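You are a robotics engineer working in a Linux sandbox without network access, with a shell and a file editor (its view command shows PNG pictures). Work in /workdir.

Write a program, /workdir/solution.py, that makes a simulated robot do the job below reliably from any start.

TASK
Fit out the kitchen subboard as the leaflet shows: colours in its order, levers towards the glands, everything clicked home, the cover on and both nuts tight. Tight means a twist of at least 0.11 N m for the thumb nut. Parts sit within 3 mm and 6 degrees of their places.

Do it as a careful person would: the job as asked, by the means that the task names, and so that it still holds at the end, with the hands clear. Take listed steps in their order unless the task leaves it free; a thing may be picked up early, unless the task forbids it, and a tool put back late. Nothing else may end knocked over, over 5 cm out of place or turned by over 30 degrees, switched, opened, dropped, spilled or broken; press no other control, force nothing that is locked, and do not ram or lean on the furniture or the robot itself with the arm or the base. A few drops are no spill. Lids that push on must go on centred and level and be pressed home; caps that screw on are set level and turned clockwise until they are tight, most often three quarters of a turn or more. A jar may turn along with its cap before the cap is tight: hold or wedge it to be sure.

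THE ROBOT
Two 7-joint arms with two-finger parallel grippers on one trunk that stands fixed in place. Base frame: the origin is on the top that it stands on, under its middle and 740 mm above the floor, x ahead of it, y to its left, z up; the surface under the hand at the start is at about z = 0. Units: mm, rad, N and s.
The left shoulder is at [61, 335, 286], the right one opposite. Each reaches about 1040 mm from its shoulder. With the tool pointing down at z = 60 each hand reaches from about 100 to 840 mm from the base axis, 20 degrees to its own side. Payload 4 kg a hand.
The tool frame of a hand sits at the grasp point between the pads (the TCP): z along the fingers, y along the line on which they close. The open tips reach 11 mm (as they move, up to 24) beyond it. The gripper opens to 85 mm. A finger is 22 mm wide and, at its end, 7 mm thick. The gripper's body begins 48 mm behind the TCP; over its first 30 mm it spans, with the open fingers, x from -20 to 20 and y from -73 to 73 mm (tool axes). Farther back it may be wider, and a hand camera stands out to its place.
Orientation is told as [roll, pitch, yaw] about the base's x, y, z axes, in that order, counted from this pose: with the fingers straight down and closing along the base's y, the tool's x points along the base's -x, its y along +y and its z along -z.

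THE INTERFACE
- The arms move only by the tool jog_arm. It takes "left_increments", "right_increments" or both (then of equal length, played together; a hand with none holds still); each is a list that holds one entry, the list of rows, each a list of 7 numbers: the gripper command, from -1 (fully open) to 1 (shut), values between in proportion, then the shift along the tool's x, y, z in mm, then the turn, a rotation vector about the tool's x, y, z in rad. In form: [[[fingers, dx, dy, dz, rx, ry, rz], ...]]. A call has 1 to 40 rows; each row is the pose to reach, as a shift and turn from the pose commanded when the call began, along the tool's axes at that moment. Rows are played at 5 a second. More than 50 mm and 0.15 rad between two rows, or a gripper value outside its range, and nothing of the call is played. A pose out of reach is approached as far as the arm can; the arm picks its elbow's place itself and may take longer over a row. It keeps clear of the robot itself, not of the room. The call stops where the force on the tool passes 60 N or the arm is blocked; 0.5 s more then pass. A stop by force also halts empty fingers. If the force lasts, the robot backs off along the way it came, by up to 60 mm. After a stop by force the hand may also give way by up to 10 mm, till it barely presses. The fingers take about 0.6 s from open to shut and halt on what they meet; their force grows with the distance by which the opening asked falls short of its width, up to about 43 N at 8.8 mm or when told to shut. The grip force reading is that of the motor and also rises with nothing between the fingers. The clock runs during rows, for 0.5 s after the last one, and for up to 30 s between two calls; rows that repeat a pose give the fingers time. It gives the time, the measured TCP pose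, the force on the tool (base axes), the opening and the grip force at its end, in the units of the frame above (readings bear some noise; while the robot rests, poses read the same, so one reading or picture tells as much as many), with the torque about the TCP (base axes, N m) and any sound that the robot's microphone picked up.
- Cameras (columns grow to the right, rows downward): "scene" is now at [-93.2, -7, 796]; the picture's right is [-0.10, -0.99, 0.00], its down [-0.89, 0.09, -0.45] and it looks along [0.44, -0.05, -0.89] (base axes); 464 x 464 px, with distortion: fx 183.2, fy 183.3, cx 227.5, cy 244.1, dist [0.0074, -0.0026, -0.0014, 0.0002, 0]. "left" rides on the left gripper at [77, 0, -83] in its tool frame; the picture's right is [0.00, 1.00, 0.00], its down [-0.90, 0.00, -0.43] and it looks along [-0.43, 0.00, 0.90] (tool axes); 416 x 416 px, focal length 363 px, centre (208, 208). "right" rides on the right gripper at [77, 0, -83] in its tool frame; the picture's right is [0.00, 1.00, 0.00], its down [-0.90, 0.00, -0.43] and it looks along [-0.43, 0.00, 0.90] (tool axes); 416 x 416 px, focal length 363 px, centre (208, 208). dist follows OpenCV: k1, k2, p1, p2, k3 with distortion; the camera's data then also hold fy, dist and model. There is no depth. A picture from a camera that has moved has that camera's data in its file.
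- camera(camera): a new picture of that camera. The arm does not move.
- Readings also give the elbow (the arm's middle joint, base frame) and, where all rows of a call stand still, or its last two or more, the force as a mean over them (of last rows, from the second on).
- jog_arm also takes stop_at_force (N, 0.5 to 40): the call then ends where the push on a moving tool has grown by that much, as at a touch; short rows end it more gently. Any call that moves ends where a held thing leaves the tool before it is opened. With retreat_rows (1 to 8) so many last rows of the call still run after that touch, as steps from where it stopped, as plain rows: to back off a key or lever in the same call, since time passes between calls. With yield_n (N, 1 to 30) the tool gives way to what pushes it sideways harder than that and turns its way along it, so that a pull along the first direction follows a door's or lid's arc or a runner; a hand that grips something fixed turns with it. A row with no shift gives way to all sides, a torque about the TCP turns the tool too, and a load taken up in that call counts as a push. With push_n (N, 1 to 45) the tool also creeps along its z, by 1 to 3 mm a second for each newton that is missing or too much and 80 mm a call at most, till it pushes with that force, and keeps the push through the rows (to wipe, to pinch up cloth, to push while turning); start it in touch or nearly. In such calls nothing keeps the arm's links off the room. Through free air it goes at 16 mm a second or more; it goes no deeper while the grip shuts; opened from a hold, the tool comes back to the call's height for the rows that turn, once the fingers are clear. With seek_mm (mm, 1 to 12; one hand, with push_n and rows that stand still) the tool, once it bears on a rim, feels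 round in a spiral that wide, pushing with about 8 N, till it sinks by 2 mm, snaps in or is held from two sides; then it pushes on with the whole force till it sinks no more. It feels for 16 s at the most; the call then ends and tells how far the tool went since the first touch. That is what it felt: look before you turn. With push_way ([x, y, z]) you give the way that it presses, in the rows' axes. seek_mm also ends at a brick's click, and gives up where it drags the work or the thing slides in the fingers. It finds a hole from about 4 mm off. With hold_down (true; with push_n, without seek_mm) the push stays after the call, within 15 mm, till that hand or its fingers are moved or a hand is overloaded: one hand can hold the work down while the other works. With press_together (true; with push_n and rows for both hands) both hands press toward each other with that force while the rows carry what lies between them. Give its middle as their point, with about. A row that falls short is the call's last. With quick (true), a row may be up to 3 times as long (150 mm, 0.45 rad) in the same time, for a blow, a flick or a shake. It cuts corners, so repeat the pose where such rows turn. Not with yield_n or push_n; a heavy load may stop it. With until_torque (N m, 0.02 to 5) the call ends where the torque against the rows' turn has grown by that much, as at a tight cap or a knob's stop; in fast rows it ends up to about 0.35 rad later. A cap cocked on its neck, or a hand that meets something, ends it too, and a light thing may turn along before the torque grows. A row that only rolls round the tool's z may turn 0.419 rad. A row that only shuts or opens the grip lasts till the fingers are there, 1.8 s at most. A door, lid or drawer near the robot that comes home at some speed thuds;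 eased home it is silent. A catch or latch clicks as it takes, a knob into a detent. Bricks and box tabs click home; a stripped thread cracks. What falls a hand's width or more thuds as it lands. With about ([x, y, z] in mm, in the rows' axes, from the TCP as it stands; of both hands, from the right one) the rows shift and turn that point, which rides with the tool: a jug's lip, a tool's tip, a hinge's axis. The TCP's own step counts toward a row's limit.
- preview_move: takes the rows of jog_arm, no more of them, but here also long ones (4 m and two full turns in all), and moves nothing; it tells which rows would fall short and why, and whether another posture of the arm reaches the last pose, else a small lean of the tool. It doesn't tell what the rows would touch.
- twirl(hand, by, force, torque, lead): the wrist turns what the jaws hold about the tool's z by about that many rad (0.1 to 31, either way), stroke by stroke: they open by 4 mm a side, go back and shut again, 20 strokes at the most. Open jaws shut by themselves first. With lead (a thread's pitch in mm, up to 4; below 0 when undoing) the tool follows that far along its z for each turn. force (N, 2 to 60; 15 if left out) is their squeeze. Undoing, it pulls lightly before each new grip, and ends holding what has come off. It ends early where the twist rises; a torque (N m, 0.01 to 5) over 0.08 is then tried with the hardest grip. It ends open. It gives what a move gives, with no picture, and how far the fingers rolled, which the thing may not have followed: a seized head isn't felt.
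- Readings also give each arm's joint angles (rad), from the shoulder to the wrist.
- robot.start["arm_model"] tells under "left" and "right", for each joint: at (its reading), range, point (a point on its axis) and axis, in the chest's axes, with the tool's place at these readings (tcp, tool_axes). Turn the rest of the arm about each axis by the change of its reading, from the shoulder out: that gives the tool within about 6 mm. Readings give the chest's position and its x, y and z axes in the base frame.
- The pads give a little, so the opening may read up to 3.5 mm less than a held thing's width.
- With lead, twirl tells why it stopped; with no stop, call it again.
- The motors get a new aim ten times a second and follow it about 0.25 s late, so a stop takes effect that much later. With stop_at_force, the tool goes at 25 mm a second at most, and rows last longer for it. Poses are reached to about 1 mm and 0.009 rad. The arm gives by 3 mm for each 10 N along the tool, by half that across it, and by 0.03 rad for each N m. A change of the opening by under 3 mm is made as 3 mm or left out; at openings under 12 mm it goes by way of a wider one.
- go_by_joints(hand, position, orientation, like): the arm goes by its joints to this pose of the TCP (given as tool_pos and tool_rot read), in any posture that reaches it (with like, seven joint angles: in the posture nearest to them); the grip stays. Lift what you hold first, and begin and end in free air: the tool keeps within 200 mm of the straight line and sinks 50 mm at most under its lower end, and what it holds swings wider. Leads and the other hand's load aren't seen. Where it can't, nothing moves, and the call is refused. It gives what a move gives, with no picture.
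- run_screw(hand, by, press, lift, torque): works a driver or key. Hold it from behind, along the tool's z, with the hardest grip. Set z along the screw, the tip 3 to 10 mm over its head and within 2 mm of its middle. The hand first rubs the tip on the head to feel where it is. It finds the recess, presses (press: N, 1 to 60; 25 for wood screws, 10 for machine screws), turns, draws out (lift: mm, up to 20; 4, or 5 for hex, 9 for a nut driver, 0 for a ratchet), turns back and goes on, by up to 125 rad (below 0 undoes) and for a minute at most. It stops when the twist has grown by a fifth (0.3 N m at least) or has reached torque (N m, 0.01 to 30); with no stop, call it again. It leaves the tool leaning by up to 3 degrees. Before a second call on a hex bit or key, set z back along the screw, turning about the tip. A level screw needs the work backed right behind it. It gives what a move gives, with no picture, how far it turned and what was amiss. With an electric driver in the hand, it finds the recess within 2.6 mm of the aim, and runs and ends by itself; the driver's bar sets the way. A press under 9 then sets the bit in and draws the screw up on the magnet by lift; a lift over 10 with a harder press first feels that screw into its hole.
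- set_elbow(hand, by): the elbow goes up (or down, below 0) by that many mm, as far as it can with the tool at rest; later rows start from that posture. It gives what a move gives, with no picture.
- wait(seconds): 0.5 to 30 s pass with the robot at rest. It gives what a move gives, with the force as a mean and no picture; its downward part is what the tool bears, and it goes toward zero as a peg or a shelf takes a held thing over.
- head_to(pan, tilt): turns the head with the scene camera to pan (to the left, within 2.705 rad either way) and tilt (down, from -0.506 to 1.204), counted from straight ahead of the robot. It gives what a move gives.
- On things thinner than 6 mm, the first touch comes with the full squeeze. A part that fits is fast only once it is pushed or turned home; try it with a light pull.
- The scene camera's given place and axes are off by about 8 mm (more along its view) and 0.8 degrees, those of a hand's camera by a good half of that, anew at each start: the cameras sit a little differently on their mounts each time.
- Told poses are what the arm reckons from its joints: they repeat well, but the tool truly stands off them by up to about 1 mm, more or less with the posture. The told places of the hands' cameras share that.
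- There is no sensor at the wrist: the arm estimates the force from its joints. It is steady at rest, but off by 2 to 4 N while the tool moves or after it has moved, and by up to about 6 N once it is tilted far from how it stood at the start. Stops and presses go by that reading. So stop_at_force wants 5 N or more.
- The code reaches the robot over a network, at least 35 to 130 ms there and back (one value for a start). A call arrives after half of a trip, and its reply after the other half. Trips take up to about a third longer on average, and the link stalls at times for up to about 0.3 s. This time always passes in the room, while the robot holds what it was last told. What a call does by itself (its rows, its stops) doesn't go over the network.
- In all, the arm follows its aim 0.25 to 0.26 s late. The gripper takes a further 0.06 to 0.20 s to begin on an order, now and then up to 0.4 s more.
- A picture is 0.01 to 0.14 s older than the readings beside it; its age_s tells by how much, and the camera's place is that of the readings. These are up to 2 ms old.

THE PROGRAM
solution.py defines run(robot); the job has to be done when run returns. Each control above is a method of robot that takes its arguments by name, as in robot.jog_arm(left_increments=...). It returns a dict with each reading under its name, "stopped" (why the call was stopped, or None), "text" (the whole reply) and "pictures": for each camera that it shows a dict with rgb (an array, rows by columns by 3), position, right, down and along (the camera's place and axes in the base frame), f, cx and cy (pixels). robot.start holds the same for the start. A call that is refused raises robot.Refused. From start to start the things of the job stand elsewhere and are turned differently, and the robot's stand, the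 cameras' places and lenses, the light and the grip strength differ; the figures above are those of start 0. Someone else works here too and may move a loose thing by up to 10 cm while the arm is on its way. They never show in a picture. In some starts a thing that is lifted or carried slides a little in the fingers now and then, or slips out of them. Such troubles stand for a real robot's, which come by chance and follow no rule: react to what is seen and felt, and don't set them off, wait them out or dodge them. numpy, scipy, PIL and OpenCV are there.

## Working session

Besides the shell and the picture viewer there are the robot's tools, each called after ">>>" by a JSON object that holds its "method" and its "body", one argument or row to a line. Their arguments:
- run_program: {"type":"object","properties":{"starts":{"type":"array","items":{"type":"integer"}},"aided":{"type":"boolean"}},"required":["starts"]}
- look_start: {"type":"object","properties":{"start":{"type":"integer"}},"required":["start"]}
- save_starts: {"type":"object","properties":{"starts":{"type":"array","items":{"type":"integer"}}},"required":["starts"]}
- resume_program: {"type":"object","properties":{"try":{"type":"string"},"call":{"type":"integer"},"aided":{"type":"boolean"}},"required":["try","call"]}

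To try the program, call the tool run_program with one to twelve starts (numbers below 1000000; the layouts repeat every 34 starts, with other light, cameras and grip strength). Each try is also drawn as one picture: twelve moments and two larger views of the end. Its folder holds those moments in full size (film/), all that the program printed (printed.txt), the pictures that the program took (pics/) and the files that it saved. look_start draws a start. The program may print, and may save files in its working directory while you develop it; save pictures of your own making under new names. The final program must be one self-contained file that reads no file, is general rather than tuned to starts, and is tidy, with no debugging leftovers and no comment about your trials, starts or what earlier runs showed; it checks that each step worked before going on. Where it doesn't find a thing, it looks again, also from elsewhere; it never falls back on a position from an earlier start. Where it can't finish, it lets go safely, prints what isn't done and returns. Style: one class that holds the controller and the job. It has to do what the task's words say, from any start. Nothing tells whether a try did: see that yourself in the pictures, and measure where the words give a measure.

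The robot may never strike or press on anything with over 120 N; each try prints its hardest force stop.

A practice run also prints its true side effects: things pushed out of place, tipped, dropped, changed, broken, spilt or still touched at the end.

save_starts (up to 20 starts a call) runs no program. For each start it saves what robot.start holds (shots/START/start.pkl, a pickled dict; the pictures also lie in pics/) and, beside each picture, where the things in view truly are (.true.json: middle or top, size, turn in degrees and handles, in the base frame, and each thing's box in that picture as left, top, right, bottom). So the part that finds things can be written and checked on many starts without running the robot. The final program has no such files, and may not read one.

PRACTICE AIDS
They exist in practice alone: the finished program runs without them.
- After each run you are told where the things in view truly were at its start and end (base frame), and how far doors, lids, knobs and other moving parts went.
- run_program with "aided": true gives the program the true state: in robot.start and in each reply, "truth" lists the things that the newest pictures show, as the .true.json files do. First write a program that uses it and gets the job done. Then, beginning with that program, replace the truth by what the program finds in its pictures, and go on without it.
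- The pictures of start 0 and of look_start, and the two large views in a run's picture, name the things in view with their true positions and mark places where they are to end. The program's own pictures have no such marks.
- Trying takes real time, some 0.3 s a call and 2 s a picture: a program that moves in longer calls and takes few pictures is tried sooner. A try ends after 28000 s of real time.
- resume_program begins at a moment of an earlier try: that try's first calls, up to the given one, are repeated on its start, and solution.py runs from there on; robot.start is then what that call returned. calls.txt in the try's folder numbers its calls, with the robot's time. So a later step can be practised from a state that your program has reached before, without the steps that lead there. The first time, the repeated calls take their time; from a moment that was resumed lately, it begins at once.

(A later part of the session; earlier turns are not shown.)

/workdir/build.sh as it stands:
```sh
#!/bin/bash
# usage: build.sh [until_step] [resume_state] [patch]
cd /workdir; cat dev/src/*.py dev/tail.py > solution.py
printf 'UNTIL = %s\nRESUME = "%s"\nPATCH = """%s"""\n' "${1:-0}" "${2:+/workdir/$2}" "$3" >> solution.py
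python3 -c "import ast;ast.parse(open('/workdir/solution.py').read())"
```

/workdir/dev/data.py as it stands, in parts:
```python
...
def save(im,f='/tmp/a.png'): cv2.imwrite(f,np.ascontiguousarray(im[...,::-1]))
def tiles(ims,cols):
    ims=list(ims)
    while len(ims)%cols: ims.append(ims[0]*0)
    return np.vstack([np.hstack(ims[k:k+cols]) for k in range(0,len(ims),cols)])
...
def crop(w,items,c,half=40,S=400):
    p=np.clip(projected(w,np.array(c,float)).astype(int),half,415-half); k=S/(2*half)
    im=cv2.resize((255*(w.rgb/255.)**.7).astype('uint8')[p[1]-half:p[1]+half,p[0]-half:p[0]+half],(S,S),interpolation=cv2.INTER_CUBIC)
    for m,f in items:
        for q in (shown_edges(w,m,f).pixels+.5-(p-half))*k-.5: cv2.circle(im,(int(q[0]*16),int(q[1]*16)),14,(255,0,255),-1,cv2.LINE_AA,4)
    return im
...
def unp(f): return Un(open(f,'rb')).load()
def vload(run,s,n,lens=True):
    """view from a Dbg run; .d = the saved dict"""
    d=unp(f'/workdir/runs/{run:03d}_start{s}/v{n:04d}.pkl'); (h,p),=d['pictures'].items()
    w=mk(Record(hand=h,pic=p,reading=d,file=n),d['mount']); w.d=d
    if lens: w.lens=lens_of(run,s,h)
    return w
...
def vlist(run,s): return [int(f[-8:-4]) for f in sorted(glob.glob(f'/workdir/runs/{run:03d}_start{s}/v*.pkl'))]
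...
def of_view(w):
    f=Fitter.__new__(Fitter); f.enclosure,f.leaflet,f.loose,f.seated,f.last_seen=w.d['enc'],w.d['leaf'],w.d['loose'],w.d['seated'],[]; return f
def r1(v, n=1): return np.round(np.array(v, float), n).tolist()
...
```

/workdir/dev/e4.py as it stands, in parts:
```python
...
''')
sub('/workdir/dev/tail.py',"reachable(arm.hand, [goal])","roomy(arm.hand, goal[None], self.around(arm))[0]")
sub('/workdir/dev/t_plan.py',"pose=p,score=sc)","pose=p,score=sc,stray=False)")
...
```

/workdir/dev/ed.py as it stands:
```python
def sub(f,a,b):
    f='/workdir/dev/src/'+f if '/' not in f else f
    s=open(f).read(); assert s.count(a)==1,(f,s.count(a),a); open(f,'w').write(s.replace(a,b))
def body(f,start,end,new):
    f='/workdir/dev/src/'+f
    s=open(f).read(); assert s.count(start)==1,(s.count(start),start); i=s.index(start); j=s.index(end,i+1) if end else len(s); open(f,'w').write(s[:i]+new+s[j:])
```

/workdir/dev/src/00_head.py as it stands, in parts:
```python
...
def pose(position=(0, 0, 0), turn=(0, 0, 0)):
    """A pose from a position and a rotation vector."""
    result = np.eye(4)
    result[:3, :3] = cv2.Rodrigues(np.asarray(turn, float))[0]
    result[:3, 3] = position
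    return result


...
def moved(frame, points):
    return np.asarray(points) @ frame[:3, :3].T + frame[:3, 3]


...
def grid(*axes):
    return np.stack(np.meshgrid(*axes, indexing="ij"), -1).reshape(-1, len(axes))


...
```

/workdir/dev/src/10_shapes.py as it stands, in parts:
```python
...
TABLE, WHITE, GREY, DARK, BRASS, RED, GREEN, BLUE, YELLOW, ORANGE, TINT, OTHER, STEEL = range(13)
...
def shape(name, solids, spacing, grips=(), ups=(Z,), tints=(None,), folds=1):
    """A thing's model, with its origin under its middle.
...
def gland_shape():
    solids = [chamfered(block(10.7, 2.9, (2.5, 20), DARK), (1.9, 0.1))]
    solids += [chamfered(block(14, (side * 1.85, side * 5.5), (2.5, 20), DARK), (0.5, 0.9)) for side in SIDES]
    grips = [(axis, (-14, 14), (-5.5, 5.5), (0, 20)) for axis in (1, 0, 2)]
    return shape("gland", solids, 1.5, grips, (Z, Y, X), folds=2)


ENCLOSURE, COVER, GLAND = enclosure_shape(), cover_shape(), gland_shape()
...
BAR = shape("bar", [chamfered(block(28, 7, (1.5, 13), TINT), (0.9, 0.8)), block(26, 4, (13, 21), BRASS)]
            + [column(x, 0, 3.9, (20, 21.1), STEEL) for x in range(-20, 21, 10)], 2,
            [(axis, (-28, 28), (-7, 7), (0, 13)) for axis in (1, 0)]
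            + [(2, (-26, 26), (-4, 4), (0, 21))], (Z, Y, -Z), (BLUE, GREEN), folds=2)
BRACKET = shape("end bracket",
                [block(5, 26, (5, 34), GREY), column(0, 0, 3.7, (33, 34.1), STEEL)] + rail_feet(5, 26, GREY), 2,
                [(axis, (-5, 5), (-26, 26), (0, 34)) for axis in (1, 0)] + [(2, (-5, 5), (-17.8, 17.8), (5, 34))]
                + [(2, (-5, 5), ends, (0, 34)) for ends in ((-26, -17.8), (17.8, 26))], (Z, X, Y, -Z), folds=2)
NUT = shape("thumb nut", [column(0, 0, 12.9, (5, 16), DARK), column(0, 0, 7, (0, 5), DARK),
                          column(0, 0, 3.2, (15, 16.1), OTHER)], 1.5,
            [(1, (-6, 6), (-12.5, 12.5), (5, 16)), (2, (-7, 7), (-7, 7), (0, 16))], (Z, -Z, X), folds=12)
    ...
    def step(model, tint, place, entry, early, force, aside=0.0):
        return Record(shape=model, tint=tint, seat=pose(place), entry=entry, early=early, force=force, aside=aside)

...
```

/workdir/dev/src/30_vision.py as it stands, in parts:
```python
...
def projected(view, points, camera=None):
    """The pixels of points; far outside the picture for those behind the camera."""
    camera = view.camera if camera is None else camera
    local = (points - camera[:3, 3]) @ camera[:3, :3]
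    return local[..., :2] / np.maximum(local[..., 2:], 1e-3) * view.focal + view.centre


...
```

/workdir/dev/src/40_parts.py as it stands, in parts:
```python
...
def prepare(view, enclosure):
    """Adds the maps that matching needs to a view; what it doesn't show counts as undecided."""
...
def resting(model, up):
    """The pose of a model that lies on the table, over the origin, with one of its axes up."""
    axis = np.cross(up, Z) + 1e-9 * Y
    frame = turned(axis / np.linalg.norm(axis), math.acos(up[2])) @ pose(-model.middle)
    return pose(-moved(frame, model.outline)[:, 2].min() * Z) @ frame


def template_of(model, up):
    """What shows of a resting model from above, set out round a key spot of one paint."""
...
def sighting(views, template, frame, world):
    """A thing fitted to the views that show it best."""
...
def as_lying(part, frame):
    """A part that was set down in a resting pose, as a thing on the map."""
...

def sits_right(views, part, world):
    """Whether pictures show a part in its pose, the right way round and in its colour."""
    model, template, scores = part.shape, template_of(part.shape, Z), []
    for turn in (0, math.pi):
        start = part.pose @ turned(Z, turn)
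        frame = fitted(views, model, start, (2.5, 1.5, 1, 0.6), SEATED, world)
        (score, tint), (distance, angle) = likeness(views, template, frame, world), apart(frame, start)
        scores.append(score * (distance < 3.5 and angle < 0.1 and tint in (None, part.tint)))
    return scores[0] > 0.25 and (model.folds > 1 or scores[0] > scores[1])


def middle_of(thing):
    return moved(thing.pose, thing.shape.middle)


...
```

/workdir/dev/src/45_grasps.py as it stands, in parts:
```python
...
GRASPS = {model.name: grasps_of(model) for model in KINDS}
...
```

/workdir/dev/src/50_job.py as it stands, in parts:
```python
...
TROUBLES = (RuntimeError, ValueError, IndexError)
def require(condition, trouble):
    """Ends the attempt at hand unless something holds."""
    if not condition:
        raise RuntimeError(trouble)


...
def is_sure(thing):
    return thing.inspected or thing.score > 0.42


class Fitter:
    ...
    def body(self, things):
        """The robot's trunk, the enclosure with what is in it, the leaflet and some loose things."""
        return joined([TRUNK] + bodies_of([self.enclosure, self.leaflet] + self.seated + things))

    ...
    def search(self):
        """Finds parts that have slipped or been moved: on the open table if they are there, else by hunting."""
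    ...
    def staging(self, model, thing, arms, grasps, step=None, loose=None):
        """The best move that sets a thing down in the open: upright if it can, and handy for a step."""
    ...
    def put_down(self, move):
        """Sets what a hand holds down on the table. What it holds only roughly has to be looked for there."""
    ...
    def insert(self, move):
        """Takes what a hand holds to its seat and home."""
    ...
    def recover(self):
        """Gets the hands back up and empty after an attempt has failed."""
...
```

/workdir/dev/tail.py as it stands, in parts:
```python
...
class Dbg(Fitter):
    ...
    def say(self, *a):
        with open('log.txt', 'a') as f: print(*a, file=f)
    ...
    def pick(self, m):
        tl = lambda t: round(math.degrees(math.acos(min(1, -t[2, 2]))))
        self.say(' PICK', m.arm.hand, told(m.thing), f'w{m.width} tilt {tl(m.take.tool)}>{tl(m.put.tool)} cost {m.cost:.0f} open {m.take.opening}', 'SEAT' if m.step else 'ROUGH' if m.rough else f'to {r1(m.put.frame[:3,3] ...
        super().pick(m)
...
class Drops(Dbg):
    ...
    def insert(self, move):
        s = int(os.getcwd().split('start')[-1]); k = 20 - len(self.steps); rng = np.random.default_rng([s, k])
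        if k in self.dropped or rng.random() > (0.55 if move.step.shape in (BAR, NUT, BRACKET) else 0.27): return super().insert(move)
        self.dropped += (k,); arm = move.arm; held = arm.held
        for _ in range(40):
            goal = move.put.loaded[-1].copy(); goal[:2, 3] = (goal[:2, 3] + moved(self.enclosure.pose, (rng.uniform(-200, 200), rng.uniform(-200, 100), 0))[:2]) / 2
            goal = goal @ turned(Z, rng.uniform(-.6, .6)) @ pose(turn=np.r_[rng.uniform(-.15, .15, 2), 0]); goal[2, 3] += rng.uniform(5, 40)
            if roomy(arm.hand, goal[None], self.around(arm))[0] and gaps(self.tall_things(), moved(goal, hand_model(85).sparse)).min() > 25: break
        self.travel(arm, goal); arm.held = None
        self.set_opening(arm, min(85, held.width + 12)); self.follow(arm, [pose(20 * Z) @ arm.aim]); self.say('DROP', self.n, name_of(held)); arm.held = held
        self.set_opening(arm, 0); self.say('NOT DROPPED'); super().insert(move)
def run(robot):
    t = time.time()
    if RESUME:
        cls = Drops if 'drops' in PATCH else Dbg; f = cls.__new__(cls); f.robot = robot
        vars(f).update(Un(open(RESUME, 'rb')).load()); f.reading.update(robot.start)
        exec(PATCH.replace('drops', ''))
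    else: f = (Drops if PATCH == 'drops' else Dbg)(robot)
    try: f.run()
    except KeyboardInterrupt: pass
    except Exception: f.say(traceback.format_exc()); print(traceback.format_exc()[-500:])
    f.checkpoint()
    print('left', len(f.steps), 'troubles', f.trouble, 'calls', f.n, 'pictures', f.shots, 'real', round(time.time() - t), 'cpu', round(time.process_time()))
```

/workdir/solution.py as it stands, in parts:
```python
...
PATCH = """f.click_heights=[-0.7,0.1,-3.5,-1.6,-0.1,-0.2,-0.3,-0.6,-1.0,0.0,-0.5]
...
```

View /tmp/a.png

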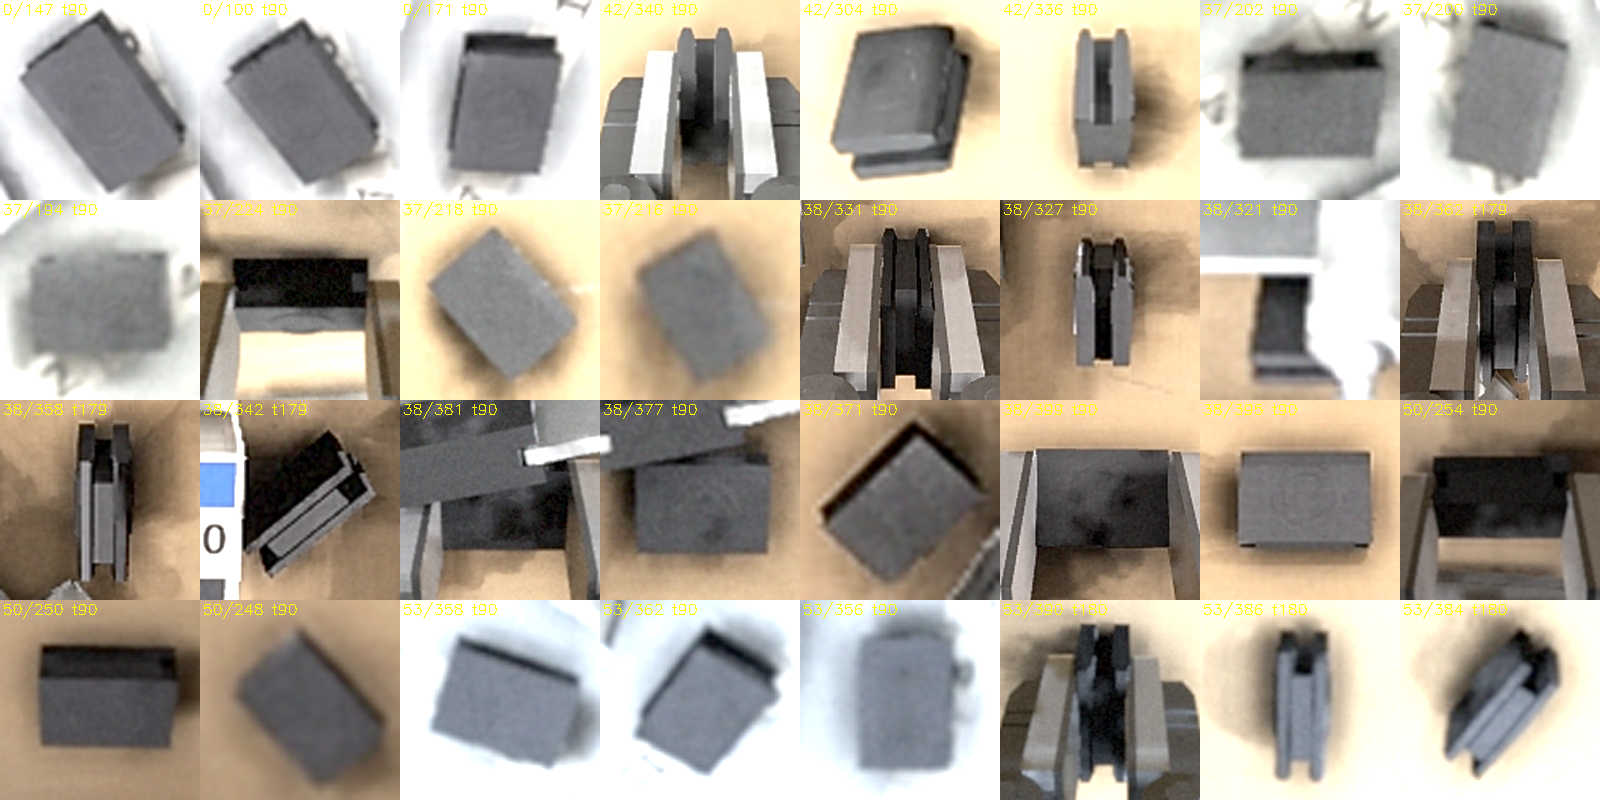

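```bash
cd /workdir; sed -n '/^def sightings/,$p' dev/src/40_parts.py; sed -n '/^def shown_edges/,/^def support/p' dev/src/35_edges.py; sed -n '/^def along_edges/,/^def /p' dev/src/00_head.py
```

```text
def sightings(views, world, allowed, expected, least=0.33):
    """The things that the last of some views shows besides a known body.

    Of two that would overlap, an expected one and a larger one have the better claim.
    """
    view = views[-1]
    responses = edge_responses(view, round(max(2, 2 * view.focal[0] / view.camera[2, 3])))
    responses[view.hidden] = 0.5
    guesses = [Record(shape=thing.shape, template=thing.template, pose=thing.pose, promise=0.9, trust=1.2)
               for thing in expected]
    guesses += [Record(shape=template.model, template=template, pose=frame, promise=score * template.usual, trust=1.0)
                for template in TEMPLATES for score, frame in proposals(view, responses, template, allowed, world)]
    tried, candidates = [], []
    for guess in sorted(guesses, key=lambda item: -item.promise - 9 * item.trust):
        sure = [item for item in candidates if item.score > 0.4]
        if len(tried) < 150 and not any(alike(guess, other, 4) for other in tried) and (guess.trust > 1 or not any(
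                alike(guess, item, 4) or item.promise > guess.promise + 0.2 and overlap(item, guess) for item in sure)):
            tried.append(guess)
            candidates.append(Record(**vars(guess) | vars(sighting(views, guess.template, guess.pose, world))))
    accepted = []
    while candidates := [item for item in candidates if item.score > least / 2]:
        candidates.sort(key=lambda item: (item.score * item.trust > least,
                                          item.score * item.trust * item.shape.radius ** 0.15))
        best, stale = candidates[-1], [item for item in candidates if not item.fresh]
        if not best.fresh or best.score * best.trust <= least and stale:
            vars(stale[-1]).update(vars(sighting(views, stale[-1].template, stale[-1].pose, world)))
        elif best.score * best.trust <= least:
            break
        else:
            accepted.append(best)
            world = joined([world, placed(best.pose, best.shape.body)])
            candidates = [item for item in candidates[:-1] if not overlap(item, best)]
            for item in candidates:
                item.fresh &= math.dist(item.pose[:3, 3], best.pose[:3, 3]) > best.shape.radius + 110
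    return accepted


def shown_edges(view, model, frame, world=None):
    """The points of a model that make edges in a view, with their pixels and the edges' normals."""
    camera = inverse(frame) @ view.camera
    points, ways = model.edges
    rays = points - camera[:3, 3]
    ranges = np.linalg.norm(rays, axis=1)
    seen = cast(model.body, camera[:3, 3], rays / ranges[:, None], -0.02)[0] > ranges - 0.3
    seen[seen] = in_sight(view, moved(frame, points[seen]), world)
    points, ways, pixels = points[seen], ways[seen], projected(view, points[seen], camera)
    along = projected(view, points + ways, camera) - pixels
    lengths = np.linalg.norm(along, axis=1)
    normals = along[:, ::-1] * (-1, 1) / (lengths[:, None] + 1e-9)
    rays = [rays_through(view, pixels + 0.2 * side * normals, camera) for side in SIDES]
    (near, paint, facing), (far, other_paint, other_facing) = (cast(model.body, camera[:3, 3], ray) for ray in rays)
    step = abs(((rays[0] * near[:, None] - rays[1] * far[:, None]) * facing).sum(1))
    shown = (paint != other_paint) | ((facing * other_facing).sum(1) < 0.8) | (step > 1.5) | model.photographed
    shown &= lengths * ranges[seen] > 0.35 * view.focal[0]
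    outward = (far > 1e5).astype(int) - (near > 1e5)
    return Record(points=points[shown], ways=ways[shown], pixels=pixels[shown], normals=normals[shown],
                  outward=outward[shown])


def matched_edges(view, model, frame, radius, world=None):
    """A model's edges in a view, each with the place and weight of the nearest edge of the picture."""
    edges = shown_edges(view, model, frame, world)
    if not len(edges.points):
        edges.offsets = edges.lines = edges.weights = np.zeros(0)
        return edges
    steps = np.arange(-radius - 1, radius + 1.01, 0.25)
    across = edges.pixels[:, None] + steps[:, None] * edges.normals[:, None]
    along = edges.normals[:, None, ::-1] * (-1, 1)
    before, middle, after = (cv2.remap(view.colours, np.float32(across + k * along), None, cv2.INTER_CUBIC)
                             for k in (-1.5, 0, 1.5))
    profile = (before + middle + after) / 3
    slope = np.linalg.norm(profile[:, 4:] - profile[:, :-4], axis=2)
    aslant = np.linalg.norm(after - before, axis=2)[:, 2:-2] / 3
    contrast = (slope - aslant) / (profile[:, 2:-2, 0] + 30)
    steps = steps[2:-2]
    peaks = (slope[:, 1:-1] >= slope[:, :-2]) & (slope[:, 1:-1] > slope[:, 2:])
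    merit = peaks * np.sqrt(np.clip(contrast[:, 1:-1], 0, 0.4)) * np.exp(-(steps[1:-1] / radius) ** 2)
    best, rows = merit.argmax(1) + 1, np.arange(len(merit))
    left, top, right = (slope[rows, best + k] for k in (-1, 0, 1))
    edges.offsets = steps[best] + np.clip((left - right) / np.minimum(left - 2 * top + right, -1e-6), -1, 1) / 8
    edges.lines = (edges.pixels * edges.normals).sum(1) + edges.offsets
    edges.weights = (merit.max(1) > 0) * np.clip((contrast[rows, best] - 0.02) / 0.08, 0, 1)
    return edges


def edge_errors(view, edges, frame, centre):
    """The errors of matched edges in pixels, and their slopes as the model and as the camera move."""
    points = moved(frame, edges.points)
    local = moved(inverse(view.camera), points)
    errors = (projected(view, points) * edges.normals).sum(1) - edges.lines
    flat = edges.normals * view.focal / local[:, 2:]
    slope = np.c_[flat, -(flat * local[:, :2]).sum(1) / local[:, 2]]
    outer = slope @ view.camera[:3, :3].T
    return errors, np.c_[outer, np.cross(points - centre, outer)], -np.c_[slope, np.cross(local, slope)]


def robust_step(errors, slopes, weights, scale, spread, so_far):
    """The change that best cancels errors, heedless of outliers and within an expected spread."""
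    step, prior = np.zeros(len(spread)), 1 / np.square(spread)
    for _ in range(4):
        trust = weights / (1 + ((errors + slopes @ step) / scale) ** 2)
        step = -np.linalg.solve(slopes.T @ (slopes * trust[:, None]) + np.diag(prior),
                                slopes.T @ (trust * errors) + prior * so_far)
    return step


def nudged(frame, centre, step):
    """A pose shifted, and turned about a point."""
    return pose(centre + step[:3], step[3:]) @ pose(-centre) @ frame


def fitted(views, model, frame, reaches=(3.5, 2, 1.2, 0.6), spread=ON_TABLE, world=None, axes=np.eye(3)):
    """The pose that lays a model's edges on those of the pictures, sought within shrinking reaches.

    spread: how readily it may shift along and turn about the given axes.
    """
    basis, so_far = np.kron(np.eye(2), axes), np.zeros(6)
    for reach in reaches:
        centre, parts = moved(frame, model.middle), []
        for view in views:
            radius = round(max(1.5, reach * view.focal[0] / math.dist(view.camera[:3, 3], centre)) * 2) / 2
            edges = matched_edges(view, model, frame, radius, world)
            parts.append((*edge_errors(view, edges, frame, centre)[:2], edges.weights,
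                          np.full(len(edges.points), 0.3 * radius)))
        errors, slopes, weights, scales = map(np.concatenate, zip(*parts))
        step = robust_step(errors, slopes @ basis, weights, scales, spread, so_far)
        frame, so_far = nudged(frame, centre, basis @ step), so_far + step
    return frame


def support(edges):
def along_edges(solids, spacing):
    """Points spread along the edges of solids, and the edges' directions there."""
    edges = np.vstack([solid.edges for solid in solids])
    ways = edges[:, 1] - edges[:, 0]
    lengths = np.linalg.norm(ways, axis=1)
    counts = np.round(lengths / spacing + 0.25).astype(int)
    index = np.repeat(np.arange(len(edges)), counts)
    shares = np.concatenate([(np.arange(count) + 0.5) / max(count, 1) for count in counts])
    return edges[index, 0] + ways[index] * shares[:, None], ways[index] / lengths[index, None]


def outline_points(solids, spacing):
```

```bash
cd /workdir; export OMP_NUM_THREADS=1; cat > dev/t_gland.py <<'E'
import sys,re; sys.path.insert(0,'/workdir/dev')
from data import *
def cases(runs):
  for run in runs:
    for D in sorted(glob.glob(f'/workdir/runs/{run:03d}_start*')):
        s=int(D.split('start')[1]); L=open(D+'/log.txt').read().split('\n'); last=None
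        for i,l in enumerate(L):
            if ' picture ' in l: last=int(l.split()[0])
            if l.strip().startswith('again gland') and re.search(r'up\[-?0.0, -?0.0, -?1.0\]',l):
                c=eval(re.search(r'@(\[.*?\])',l)[1]); yaw=float(re.search(r'yaw(-?\d+)',l)[1]); sc=float(re.search(r' s([\d.]+)',l)[1])
                yield run,s,last,np.array(c),math.radians(yaw),sc
if __name__=='__main__':
  rows=[]; T=[template_of(GLAND,Z),template_of(GLAND,-Z)]
  for run,s,n,c,yaw,sc in cases(map(int,sys.argv[1:])):
    w=vload(run,s,n); f=of_view(w); prepare(w,f.enclosure.pose); world=f.body([t for t in f.loose if math.dist(middle_of(t),c)>15])
    R=[sighting([w],t,pose(c*(1,1,0),yaw*Z)@resting(GLAND,u),world) for t,u in zip(T,(Z,-Z))]
    fr=R[0].pose; ys=np.arange(-7,7.1,.5)
    P=moved(fr,grid(ys,np.linspace(-6.5,6.5,14),[20])[:,[1,0,2]])
    prof=cv2.remap(w.colours[...,0],np.float32(projected(w,P)).reshape(len(ys),14,2),None,cv2.INTER_CUBIC).mean(1)
    rows.append(Record(id=f'{run}/{s}/{n}',up=R[0].score,down=R[1].score/T[1].usual,sc=sc,prof=prof,dist=math.dist(w.camera[:3,3],c),im=crop(w,[],c,int(20*363/math.dist(w.camera[:3,3],c)),130)))
  pickle.dump(rows,open('/tmp/gl.pk','wb'))
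  rows.sort(key=lambda r:r.up/(r.down+1e-6))
  print(len(rows))
  for r in rows[:16]: print(r.id,r1([r.up,r.down,r.sc],2),round(r.dist),np.int32(100*r.prof[4:-4]/np.median(r.prof[7:-7])).tolist())
  print(np.percentile([r.up/(r.down+1e-6) for r in rows],[10,25,50,90]))
  save(tiles([np.clip(r.im*1.5,0,255).astype('uint8') for r in rows[:24]],12))
E
python dev/t_gland.py 20 22 23
```

```text
112
20/38/358 [0.55, 0.61, 0.55] 207 [31, 6, 50, 70, 77, 78, 60, 74, 109, 103, 103, 102, 100, 112, 133, 49, 34, 121, 158, 165, 121]
20/38/339 [0.29, 0.31, 0.5] 232 [121, 93, 101, 90, 100, 87, 109, 122, 118, 122, 115, 93, 98, 88, 96, 87, 113, 140, 168, 158, 141]
22/68/232 [0.46, 0.43, 0.51] 217 [92, 95, 100, 101, 87, 69, 81, 100, 101, 99, 100, 101, 103, 100, 76, 67, 87, 100, 102, 110, 117]
20/53/386 [0.48, 0.44, 0.48] 212 [119, 115, 110, 106, 103, 93, 84, 89, 100, 102, 102, 104, 105, 103, 94, 79, 76, 88, 99, 97, 81]
20/43/205 [0.63, 0.5, 0.63] 288 [99, 100, 99, 99, 100, 101, 101, 100, 100, 100, 100, 100, 99, 98, 97, 98, 99, 99, 99, 99, 95]
23/114/211 [0.63, 0.5, 0.7] 210 [98, 98, 99, 101, 101, 101, 99, 99, 101, 101, 100, 99, 99, 100, 100, 99, 97, 97, 99, 101, 97]
23/114/254 [0.71, 0.56, 0.71] 279 [94, 91, 93, 96, 97, 98, 98, 98, 99, 99, 100, 100, 101, 100, 101, 102, 103, 103, 103, 104, 103]
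23/110/296 [0.55, 0.43, 0.66] 285 [103, 108, 109, 108, 105, 102, 99, 99, 98, 98, 99, 100, 99, 99, 101, 102, 102, 100, 99, 109, 128]
22/77/249 [0.69, 0.53, 0.69] 294 [103, 103, 102, 102, 101, 100, 100, 101, 101, 100, 99, 99, 100, 99, 99, 99, 99, 99, 98, 97, 98]
23/108/240 [0.76, 0.56, 0.77] 217 [94, 99, 102, 101, 100, 99, 98, 99, 99, 99, 100, 100, 101, 101, 101, 100, 97, 97, 97, 96, 81]
23/112/221 [0.8, 0.58, 0.8] 217 [98, 97, 98, 99, 100, 100, 101, 101, 100, 98, 102, 102, 100, 99, 99, 99, 97, 93, 91, 94, 98]
22/71/182 [0.72, 0.51, 0.75] 220 [98, 93, 93, 94, 95, 91, 99, 105, 102, 101, 101, 102, 102, 105, 97, 89, 92, 92, 91, 92, 104]
20/39/252 [0.59, 0.42, 0.66] 204 [99, 96, 99, 100, 100, 100, 100, 99, 100, 99, 98, 99, 99, 100, 100, 100, 99, 98, 97, 96, 95]
22/69/203 [0.68, 0.48, 0.68] 214 [94, 98, 100, 99, 101, 101, 99, 100, 100, 101, 100, 99, 99, 99, 100, 99, 99, 100, 100, 101, 104]
20/50/174 [0.64, 0.45, 0.72] 221 [105, 102, 102, 101, 99, 100, 100, 98, 98, 99, 102, 104, 102, 100, 100, 99, 98, 96, 96, 101, 103]
20/39/210 [0.79, 0.55, 0.79] 218 [102, 99, 102, 100, 97, 95, 95, 104, 107, 108, 111, 111, 113, 111, 99, 93, 93, 93, 89, 86, 85]
[1.4  1.49 1.6  1.8 ]
```

View /tmp/a.png

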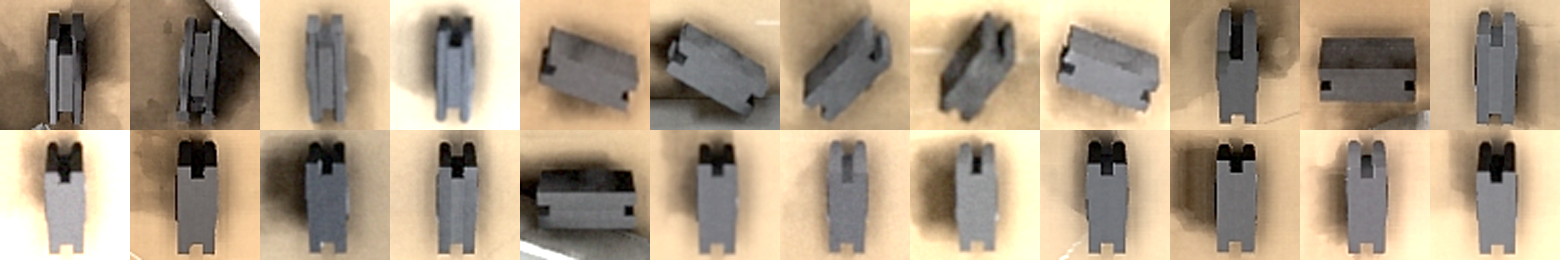

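```bash
cd /workdir; export OMP_NUM_THREADS=1; sed -i 's/DARK), (1.9, 0.1))\]/DARK), (1.9, 0.9))]/' dev/src/10_shapes.py; python dev/t_gland.py 20 22 23 | cut -c1-50
```

```text
112
20/38/339 [0.29, 0.52, 0.5] 232 [121, 93, 101, 90,
20/38/358 [0.55, 0.63, 0.55] 207 [31, 6, 50, 70, 7
22/68/232 [0.46, 0.51, 0.51] 217 [92, 95, 100, 101
20/53/386 [0.48, 0.45, 0.48] 212 [119, 115, 110, 1
22/71/182 [0.72, 0.47, 0.75] 220 [98, 93, 93, 94, 
20/39/210 [0.79, 0.49, 0.79] 218 [102, 99, 102, 10
20/43/205 [0.63, 0.39, 0.63] 288 [99, 100, 99, 99,
23/114/254 [0.71, 0.43, 0.71] 279 [94, 91, 93, 96,
23/110/296 [0.55, 0.33, 0.66] 285 [103, 108, 109, 
23/108/240 [0.76, 0.46, 0.77] 217 [94, 99, 102, 10
22/77/249 [0.69, 0.41, 0.69] 294 [103, 103, 102, 1
23/114/211 [0.63, 0.37, 0.7] 210 [98, 98, 99, 101,
23/115/223 [0.7, 0.41, 0.71] 233 [111, 100, 98, 96
22/73/151 [0.63, 0.36, 0.73] 211 [94, 92, 92, 92, 
20/39/252 [0.59, 0.33, 0.66] 204 [99, 96, 99, 100,
22/69/203 [0.68, 0.38, 0.68] 214 [94, 98, 100, 99,
[1.7  1.86 1.98 2.4 ]
```

```bash
cd /workdir; export OMP_NUM_THREADS=1; for f in runs/01[6-9]_start*/log.txt runs/020_start*/log.txt; do awk -v f=$f '/^ATTEMPT/{c=$3} /^ PICK/{p=$0; g=($0~/SEAT/); n=0} g&&/truth-est/&&/tilt 1[0-9][0-9]/{if (!n++) print f, c, substr(p,6,90), substr($0,index($0,"tilt"))}' $f; done | cut -c6-190 | head; echo; grep -h "PICK.*thumb nut" runs/01[89]_start*/log.txt runs/02[0-3]_start*/log.txt | sed -e 's/.*up\[/up[/' -e 's/-0\.0/0/g' -e 's/\.0\b//g' -e 's/ w.*open [0-9.]*//' -e 's/to \[.*/to/' | awk '{k=$1 $2 $3 " " $5; a[k]=a[k] " " substr($4,3)} END{for (k in a) print k, a[k]}'; grep -n "nut slipped\|DROP.*nut" runs/01[6-9]_start*/log.txt runs/02[0-3]_start*/log.txt | cut -c1-80
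```

```text
020_start38/log.txt 354  right gland@[309.6, 126.4, 10.0] yaw144 up[0.0, -0.0, 1.0] s0.55 w11 tilt 7>7 cost 7 open tilt 179 est 0.2
020_start50/log.txt 707  left end bracket@[-19.5, -185.7, 17.0] yaw63 up[-0.0, 0.0, 1.0] s0.50 w52 tilt 3>3 cost 2 tilt 180 est 0.2
020_start50/log.txt 774  left end bracket@[388.1, 160.5, 17.0] yaw29 up[0.0, -0.0, 1.0] s0.46 w52 tilt 0>0 cost 19 tilt 180 est 0.1
020_start50/log.txt 843  left end bracket@[386.2, 159.9, 17.0] yaw29 up[0.0, -0.0, 1.0] s0.46 w52 tilt 0>0 cost 19 tilt 180 est 0.1
020_start50/log.txt 908  left end bracket@[386.1, 159.8, 17.0] yaw90 up[0.0, 0.0, 1.0] s0.55 w52 tilt 0>0 cost 19  tilt 180 est 0.1
020_start50/log.txt 971  left end bracket@[387.0, 160.8, 17.0] yaw148 up[0.0, -0.0, 1.0] s0.43 w52 tilt 0>0 cost 1 tilt 180 est 0.3
020_start53/log.txt 384  right gland@[586.7, -320.7, 10.0] yaw1 up[-0.0, 0.0, 1.0] s0.39 w11 tilt 0>0 cost 5 open  tilt 180 est 0.0

up[0,0,1] ROUGH  .49
up[1,0,1] to  .29 .44 .42
up[0,0,1] to  .61 .48 .50 .57 .56 .53 .62 .62 .65 .66 .57 .61 .57 .57
up[1,0,0] to  .17 .41 .43
up[0,0,1] SEAT  .00 .57 .52 .00 .56 .56 .54 .59 .49 .00 .63 .58 .59 .62 .57 .59 .59 .00 .56 .00 .59 .00 .59 .56 .65 .47 .49 .00 .64 .46 .59 .55 .55 .65 .00 .50 .57 .59 .66 .51 .00 .50 .66 .52 .53 .61 .00 .56 .52 .53 .50 .53 .00 .64 .58 .00 .00 .00 .56 .60
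runs/017_start0/log.txt:187:DROP 138 thumb_nut 238.2 32.8 114.0
runs/017_start1/log.txt:140:DROP 98 thumb_nut 254.8 29.9 112.4
runs/017_start8/log.txt:276:DROP 223 thumb_nut 262.0 303.7 112.7
runs/020_start53/log.txt:1728:DROP 1190 thumb nut
runs/020_start53/log.txt:1730:TROUBLE the thumb nut slipped out
runs/020_start53/log.txt:1977:DROP 1378 thumb nut
runs/020_start53/log.txt:1979:TROUBLE the thumb nut slipped out
```

```bash
cd /workdir; export OMP_NUM_THREADS=1; cat > /tmp/t.py <<'E'
import sys; sys.path.insert(0,'/workdir/dev')
from data import *
import collections
seen=collections.defaultdict(list)
for run in (16,17,18,19,20):
  for D in sorted(glob.glob(f'/workdir/runs/{run:03d}_start*')):
    s=int(D.split('start')[1])
    for n in vlist(run,s):
        try: d=unp(f'{D}/v{n:04d}.pkl')
        except Exception as e: continue
        for t in d.get('truth') or []:
            if t['name']=='thumb nut' and t['tilt']>20 and t['centre'][2]<20:
                seen[(run,s,tuple(np.round(np.array(t['centre'])/4)),round(t['tilt']/10))].append((n,t))
for k,v in seen.items(): print(k[:2],[n for n,_ in v][:9],v[0][1]['centre'],v[0][1]['tilt'])
pickle.dump(dict(seen),open('/tmp/nuts.pk','wb'))
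E
python /tmp/t.py | cut -c1-230; awk '/^ATTEMPT/{g=($0~/nut/)} g' runs/023_start114/log.txt | grep "ATTEMPT\|PICK\|DROP\|TROUBLE\|FOUND\|again" | sed -e 's/\.0\b//g' -e 's/, /,/g' | cut -c1-150
```

```text
(17, 0) [151, 155] [180.0, 57.0, 12.0] 90
ATTEMPT call 579 step 18 thumb nut t1248 cpu 176
 PICK right thumb nut@[186.1,240.9,7.9] yaw13 up[0,0,1] s0.61 w25 tilt 0>0 cost 24 open 41 to [388,-39,2]
    again thumb nut@[186.6,241,7.9] yaw15 up[0,0,1] s0.61 shift [0.5,0.1,-0]
ATTEMPT call 596 step 18 thumb nut t1294 cpu 180
 PICK left thumb nut@[387.6,-38.8,8] yaw120 up[0,0,1] s1.00 w25 tilt 3>3 cost 15 open 41 SEAT
    again thumb nut@[387.1,-40.1,8] yaw121 up[0,-0,1] s1.00 shift [-0.5,-1.3,-0]
TROUBLE the thumb nut isn't in its place
FOUND 1 views ['thumb nut@[224.2,403,8.1] yaw11 up[-0,-0,1] s0.49'] missing []
ATTEMPT call 631 step 18 thumb nut t1394 cpu 184
 PICK right thumb nut@[113.3,211,8.1] yaw-1 up[0,0,1] s0.57 w25 tilt 3>3 cost 29 open 41 to [268,41,2]
    again thumb nut@[112.6,211.8,8.1] yaw-5 up[-0,0,1] s0.57 shift [-0.7,0.8,0]
TROUBLE the thumb nut couldn't be taken as planned
ATTEMPT call 637 step 18 thumb nut t1413 cpu 188
 PICK right thumb nut@[112.6,211.8,8.1] yaw-5 up[-0,0,1] s0.57 w25 tilt 8>8 cost 30 open 41 to [268,41,2]
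    again thumb nut@[113.1,211.7,8.1] yaw-2 up[-0,0,1] s0.57 shift [0.4,-0.1,-0]
ATTEMPT call 650 step 18 thumb nut t1447 cpu 191
 PICK left thumb nut@[267.7,41.3,8] yaw120 up[0,0,1] s1.00 w25 tilt 3>3 cost 16 open 41 SEAT
    again thumb nut@[267.2,40.8,8.1] yaw118 up[0,-0,1] s1.00 shift [-0.4,-0.5,0]
ATTEMPT call 678 step 19 thumb nut t1702 cpu 194
 PICK right thumb nut@[224.2,403,8.1] yaw11 up[-0,-0,1] s0.49 w26 tilt 11>11 cost 27 open 42 ROUGH
TROUBLE the thumb nut wasn't where it had been
FOUND 35 views ['thumb nut@[-5.5,440,10.6] yaw92 up[1,0,1] s0.42 STRAY'] missing []
ATTEMPT call 761 step 19 thumb nut t1942 cpu 285
 PICK left thumb nut@[-5.5,440,10.6] yaw92 up[1,0,1] s0.42 w25 tilt 36>8 cost 37 open 41 to [395,-35,15]
FOUND 3 views ['thumb nut@[388.9,-39.8,12.9] yaw33 up[1,-0,0] s0.43'] missing []
ATTEMPT call 783 step 19 thumb nut t2017 cpu 293
 PICK left thumb nut@[388.9,-39.8,12.9] yaw33 up[1,-0,0] s0.43 w25 tilt 45>45 cost 43 open 41 to [268,-159,2]
    again thumb nut@[389,-40.9,12.9] yaw30 up[1,-0,0] s0.43 shift [0.1,-1.1,-0]
ATTEMPT call 800 step 19 thumb nut t2060 cpu 296
 PICK left thumb nut@[267.6,-158.7,8] yaw30 up[0,0,1] s1.00 w25 tilt 0>0 cost 9 open 41 SEAT
    again thumb nut@[267.9,-159.9,8] yaw38 up[-0,0,1] s1.00 shift [0.3,-1.2,-0]
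```

```bash
cd /workdir; export OMP_NUM_THREADS=1; cat > /tmp/e.py <<'E'
from ed import *
sub('10_shapes.py','return shape("gland", solids, 1.5, grips, (Z, Y, X), folds=2)','return shape("gland", solids, 1.5, grips, (Z, Y, X, -Z), folds=2)')
f='40_parts.py'
sub(f,'''def sits_right(views, part, world):''','''def right_way_up(views, thing, world):
    """A thing as it was sighted; a standing gland upside down if the faint grooves of its underside show."""
    if thing.shape is not GLAND or abs(thing.pose[2, 2]) < 0.9:
        return thing
    twin = as_lying(thing, thing.pose @ pose(2 * GLAND.middle, math.pi * X))
    twin = sighting(views, twin.template, twin.pose, world)
    inverted, upright = (twin, thing) if thing.pose[2, 2] > 0 else (thing, twin)
    return inverted if 1.35 * inverted.score > upright.score else upright


def sits_right(views, part, world):''')
sub(f,"            accepted.append(best)\n","            accepted.append(right_way_up(views, best, world))\n")
E
PYTHONPATH=/workdir/dev python /tmp/e.py
python - <<'E'
s=open('/workdir/dev/tail.py').read()
s=s.replace("def run(robot):\n    t = time.time()",'''class Flips(Dbg):
    def survey(self):
        super().survey()
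        for model, chain in ((GLAND, (Y, -Z)), (GLAND, (Y, -Z)), (GLAND, (Y,)), (NUT, (X, -Z)), (NUT, (X, -Z))):
            try:
                things = [t for t in self.loose if t.shape is model and t.pose[2, 2] > .9 and is_sure(t)]; old = model.ups
                for up in chain:
                    model.ups = (up,); self.spots_tried = []
                    try: move = next(filter(None, (self.staging(model, t, self.arms, GRASPS[model.name]) for t in things)), None)
                    finally: model.ups = old
                    require(move, 'no flip'); self.say('FLIP', self.n); self.pick(move); self.put_down(move); things = self.loose[-1:]
            except TROUBLES as e: self.say('FLIP failed', e); self.recover()
        self.loose = [t for t in self.loose if t.shape not in (GLAND, NUT)]
        self.steps = self.steps[2:6] + self.steps[-2:]; self.say('FLIPPED', self.n)
    def insert(self, move):
        if move.step.shape is not NUT: return super().insert(move)
        self.say('NUT READY'); self.recover(); self.steps.pop(0); self.loose[-1].tint = RED
def run(robot):
    t = time.time()''').replace("else: f = (Drops if PATCH == 'drops' else Dbg)(robot)","else: f = {'drops': Drops, 'flips': Flips}.get(PATCH, Dbg)(robot)").replace("0.55 if move.step.shape in (BAR, NUT, BRACKET)","0.6 if move.step.shape in (COVER, NUT, BRACKET)")
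open('/workdir/dev/tail.py','w').write(s)
E
sed -n '/^class Record/,/^def /p;/^Record/p' dev/src/00_head.py; grep -n "Record" dev/src/00_head.py | head -3; ./build.sh 0 '' flips
```

```text
14:from types import SimpleNamespace as Record
93:    return Record(planes=planes, corners=np.vstack([low, high]), edges=edges, paint=paint)
109:    return Record(planes=np.vstack([(0, 0, -1, 0), solid.planes[1:], np.c_[normals, (normals * foot).sum(1)]]),
```

>>> {"method": "run_program", "body": {
  "starts": [36,41,46,51],
  "aided": true
}}

```text
start 36: the program ran to its end; ended at 1252 s after 455 calls; force stops 0; side effects: none; picture: runs/025_start36/film.png
truly, at the start (base frame, mm): cable gland middle [432.0, -222.0, 10.0], turned -38.0 degrees; cable gland middle [237.0, -320.0, 10.0], turned -134.0 degrees; cable gland middle [403.0, -368.0, 10.0], turned 18.0 degrees; board cover middle [237.0, -529.0, 23.0], turned -162.0 degrees; red main switch middle [187.0, 353.0, 18.0], turned -26.0 degrees; black safety module middle [82.0, 131.0, 18.0], turned 52.0 degrees; green breaker middle [349.0, 218.0, 38.0], turned -87.0 degrees; green breaker middle [238.0, 143.0, 38.0], turned -79.0 degrees; blue breaker middle [351.0, 114.0, 38.0], turned -90.0 degrees; blue breaker middle [192.0, 251.0, 38.0], turned -98.0 degrees; blue breaker middle [367.0, 170.0, 38.0], turned -100.0 degrees; orange breaker middle [109.0, 6.0, 38.0], turned -68.0 degrees; yellow breaker middle [354.0, 280.0, 38.0], turned -92.0 degrees; yellow breaker middle [223.0, 200.0, 38.0], turned -82.0 degrees; end bracket middle [466.0, 79.0, 5.0], turned -168.0 degrees; blue neutral bar middle [413.0, 355.0, 7.0], turned -152.0 degrees
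truly, at the end (base frame, mm): cable gland middle [239.0, -79.0, 20.0], turned -90.0 degrees; cable gland middle [239.0, -37.0, 20.0], turned 90.0 degrees; cable gland middle [238.0, -163.0, 20.0], turned 90.0 degrees; cable gland middle [239.0, -121.0, 20.0], turned -90.0 degrees; board cover middle [237.0, -529.0, 23.0], turned -162.0 degrees; red main switch middle [187.0, 353.0, 18.0], turned -26.0 degrees; black safety module middle [82.0, 131.0, 18.0], turned 52.0 degrees; green breaker middle [349.0, 218.0, 38.0], turned -87.0 degrees; green breaker middle [238.0, 143.0, 38.0], turned -79.0 degrees; blue breaker middle [351.0, 114.0, 38.0], turned -90.0 degrees; blue breaker middle [192.0, 251.0, 38.0], turned -98.0 degrees; blue breaker middle [367.0, 170.0, 38.0], turned -100.0 degrees; orange breaker middle [109.0, 6.0, 38.0], turned -68.0 degrees; yellow breaker middle [354.0, 280.0, 38.0], turned -92.0 degrees; yellow breaker middle [223.0, 200.0, 38.0], turned -82.0 degrees; end bracket middle [466.0, 79.0, 5.0], turned -168.0 degrees
left 0 troubles 2 calls 454 pictures 123 real 1234 cpu 282

start 41: the program ran to its end; ended at 970 s after 333 calls; force stops 0; side effects: none; picture: runs/025_start41/film.png
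truly, at the start (base frame, mm): cable gland middle [123.0, 134.0, 10.0], turned 45.0 degrees; cable gland middle [455.0, 136.0, 10.0], turned -113.0 degrees; cable gland middle [178.0, 183.0, 10.0], turned -153.0 degrees; cable gland middle [448.0, -28.0, 10.0], turned -119.0 degrees; board cover middle [306.0, -355.0, 23.0], turned 81.0 degrees; red main switch middle [607.0, 330.0, 18.0], turned -60.0 degrees; black safety module middle [469.0, 619.0, 18.0], turned 42.0 degrees; green breaker middle [367.0, 414.0, 38.0], turned -99.0 degrees; green breaker middle [169.0, 353.0, 38.0], turned -100.0 degrees; blue breaker middle [407.0, 315.0, 38.0], turned -83.0 degrees; blue breaker middle [197.0, 451.0, 38.0], turned -87.0 degrees; blue breaker middle [297.0, 349.0, 38.0], turned -69.0 degrees; orange breaker middle [227.0, 279.0, 38.0], turned -85.0 degrees; yellow breaker middle [341.0, 479.0, 38.0], turned -72.0 degrees; yellow breaker middle [254.0, 403.0, 38.0], turned -100.0 degrees; end bracket middle [647.0, 488.0, 5.0], turned 127.0 degrees
truly, at the end (base frame, mm): cable gland middle [239.0, 79.0, 20.0], turned 90.0 degrees; cable gland middle [239.0, 163.0, 20.0], turned -90.0 degrees; cable gland middle [239.0, 121.0, 20.0], turned -90.0 degrees; cable gland middle [239.0, 37.0, 20.0], turned -90.0 degrees; board cover middle [306.0, -355.0, 23.0], turned 81.0 degrees; red main switch middle [607.0, 330.0, 18.0], turned -60.0 degrees; black safety module middle [469.0, 619.0, 18.0], turned 42.0 degrees; green breaker middle [367.0, 414.0, 38.0], turned -99.0 degrees; green breaker middle [169.0, 353.0, 38.0], turned -100.0 degrees; blue breaker middle [407.0, 315.0, 38.0], turned -83.0 degrees; blue breaker middle [197.0, 451.0, 38.0], turned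 -87.0 degrees; blue breaker middle [297.0, 349.0, 38.0], turned -69.0 degrees; orange breaker middle [227.0, 279.0, 38.0], turned -85.0 degrees; yellow breaker middle [341.0, 479.0, 38.0], turned -72.0 degrees; yellow breaker middle [254.0, 403.0, 38.0], turned -100.0 degrees; end bracket middle [647.0, 488.0, 5.0], turned 127.0 degrees
left 0 troubles 2 calls 333 pictures 100 real 1095 cpu 363

start 46: the program ran to its end; ended at 1957 s after 750 calls; force stops 0; side effects: none; picture: runs/025_start46/film.png
truly, at the start (base frame, mm): cable gland middle [204.0, 134.0, 10.0], turned 118.0 degrees; board cover middle [283.0, -49.0, 23.0], turned 15.0 degrees; red main switch middle [555.0, 696.0, 18.0], turned -85.0 degrees; black safety module middle [104.0, 732.0, 18.0], turned 157.0 degrees; green breaker middle [354.0, 616.0, 38.0], turned -85.0 degrees; green breaker middle [179.0, 558.0, 38.0], turned -80.0 degrees; blue breaker middle [377.0, 489.0, 38.0], turned -91.0 degrees; blue breaker middle [217.0, 692.0, 38.0], turned -90.0 degrees; blue breaker middle [416.0, 567.0, 38.0], turned -98.0 degrees; orange breaker middle [280.0, 536.0, 38.0], turned -87.0 degrees; yellow breaker middle [360.0, 663.0, 38.0], turned -88.0 degrees; yellow breaker middle [222.0, 636.0, 38.0], turned -85.0 degrees; end bracket middle [407.0, 743.0, 5.0], turned -54.0 degrees; blue neutral bar middle [329.0, 751.0, 7.0], turned -112.0 degrees; green earth bar middle [535.0, 595.0, 7.0], turned -57.0 degrees; thumb nut middle [186.0, 240.0, 8.0], turned 39.0 degrees
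truly, at the end (base frame, mm): cable gland middle [239.0, 237.0, 20.0], turned 90.0 degrees; board cover middle [283.0, -49.0, 23.0], turned 15.0 degrees; red main switch middle [555.0, 696.0, 18.0], turned -85.0 degrees; black safety module middle [104.0, 732.0, 18.0], turned 157.0 degrees; green breaker middle [354.0, 616.0, 38.0], turned -85.0 degrees; blue breaker middle [377.0, 489.0, 38.0], turned -91.0 degrees; blue breaker middle [416.0, 567.0, 38.0], turned -98.0 degrees; orange breaker middle [280.0, 536.0, 38.0], turned -87.0 degrees; yellow breaker middle [360.0, 663.0, 38.0], turned -88.0 degrees; green earth bar middle [535.0, 595.0, 7.0], turned -57.0 degrees; thumb nut middle [506.0, -40.0, 8.0], turned -104.0 degrees; thumb nut middle [107.0, -119.0, 8.0], turned 12.0 degrees
Stopped: the thumb nut couldn't be fitted. Not done: thumb nut.
left 1 troubles 1 calls 748 pictures 162 real 1827 cpu 290

start 51: the program ran to its end; ended at 1410 s after 508 calls; force stops 0; side effects: none; picture: runs/025_start51/film.png
truly, at the start (base frame, mm): cable gland middle [378.0, 554.0, 10.0], turned 41.0 degrees; cable gland middle [273.0, 323.0, 10.0], turned -101.0 degrees; cable gland middle [158.0, 236.0, 10.0], turned -38.0 degrees; cable gland middle [168.0, 369.0, 10.0], turned 11.0 degrees; board cover middle [270.0, -181.0, 23.0], turned 121.0 degrees; red main switch middle [778.0, 580.0, 18.0], turned 3.0 degrees; black safety module middle [580.0, 622.0, 18.0], turned -162.0 degrees; green breaker middle [642.0, 361.0, 38.0], turned -138.0 degrees; green breaker middle [351.0, 474.0, 38.0], turned -168.0 degrees; blue breaker middle [553.0, 295.0, 38.0], turned -122.0 degrees; blue breaker middle [525.0, 541.0, 38.0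], turned -121.0 degrees; blue breaker middle [512.0, 399.0, 38.0], turned -122.0 degrees; orange breaker middle [418.0, 400.0, 38.0], turned -109.0 degrees; yellow breaker middle [602.0, 462.0, 38.0], turned -138.0 degrees; yellow breaker middle [539.0, 454.0, 38.0], turned -138.0 degrees; end bracket middle [590.0, 335.0, 5.0], turned -127.0 degrees
truly, at the end (base frame, mm): cable gland middle [355.0, 301.0, 20.0], turned -135.0 degrees; cable gland middle [266.0, 211.0, 20.0], turned -135.0 degrees; board cover middle [270.0, -181.0, 23.0], turned 121.0 degrees; red main switch middle [778.0, 580.0, 18.0], turned 3.0 degrees; black safety module middle [580.0, 622.0, 18.0], turned -162.0 degrees; green breaker middle [642.0, 361.0, 38.0], turned -138.0 degrees; green breaker middle [351.0, 474.0, 38.0], turned -168.0 degrees; blue breaker middle [553.0, 295.0, 38.0], turned -122.0 degrees; blue breaker middle [525.0, 541.0, 38.0], turned -121.0 degrees; blue breaker middle [512.0, 399.0, 38.0], turned -122.0 degrees; orange breaker middle [418.0, 400.0, 38.0], turned -109.0 degrees; yellow breaker middle [602.0, 462.0, 38.0], turned -138.0 degrees; yellow breaker middle [539.0, 454.0, 38.0], turned -138.0 degrees; end bracket middle [590.0, 335.0, 5.0], turned -127.0 degrees; blue neutral bar middle [516.0, 171.0, 7.0], turned -167.0 degrees; green earth bar middle [692.0, 464.0, 7.0], turned -126.0 degrees
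left 0 troubles 2 calls 508 pictures 120 real 1416 cpu 311
```

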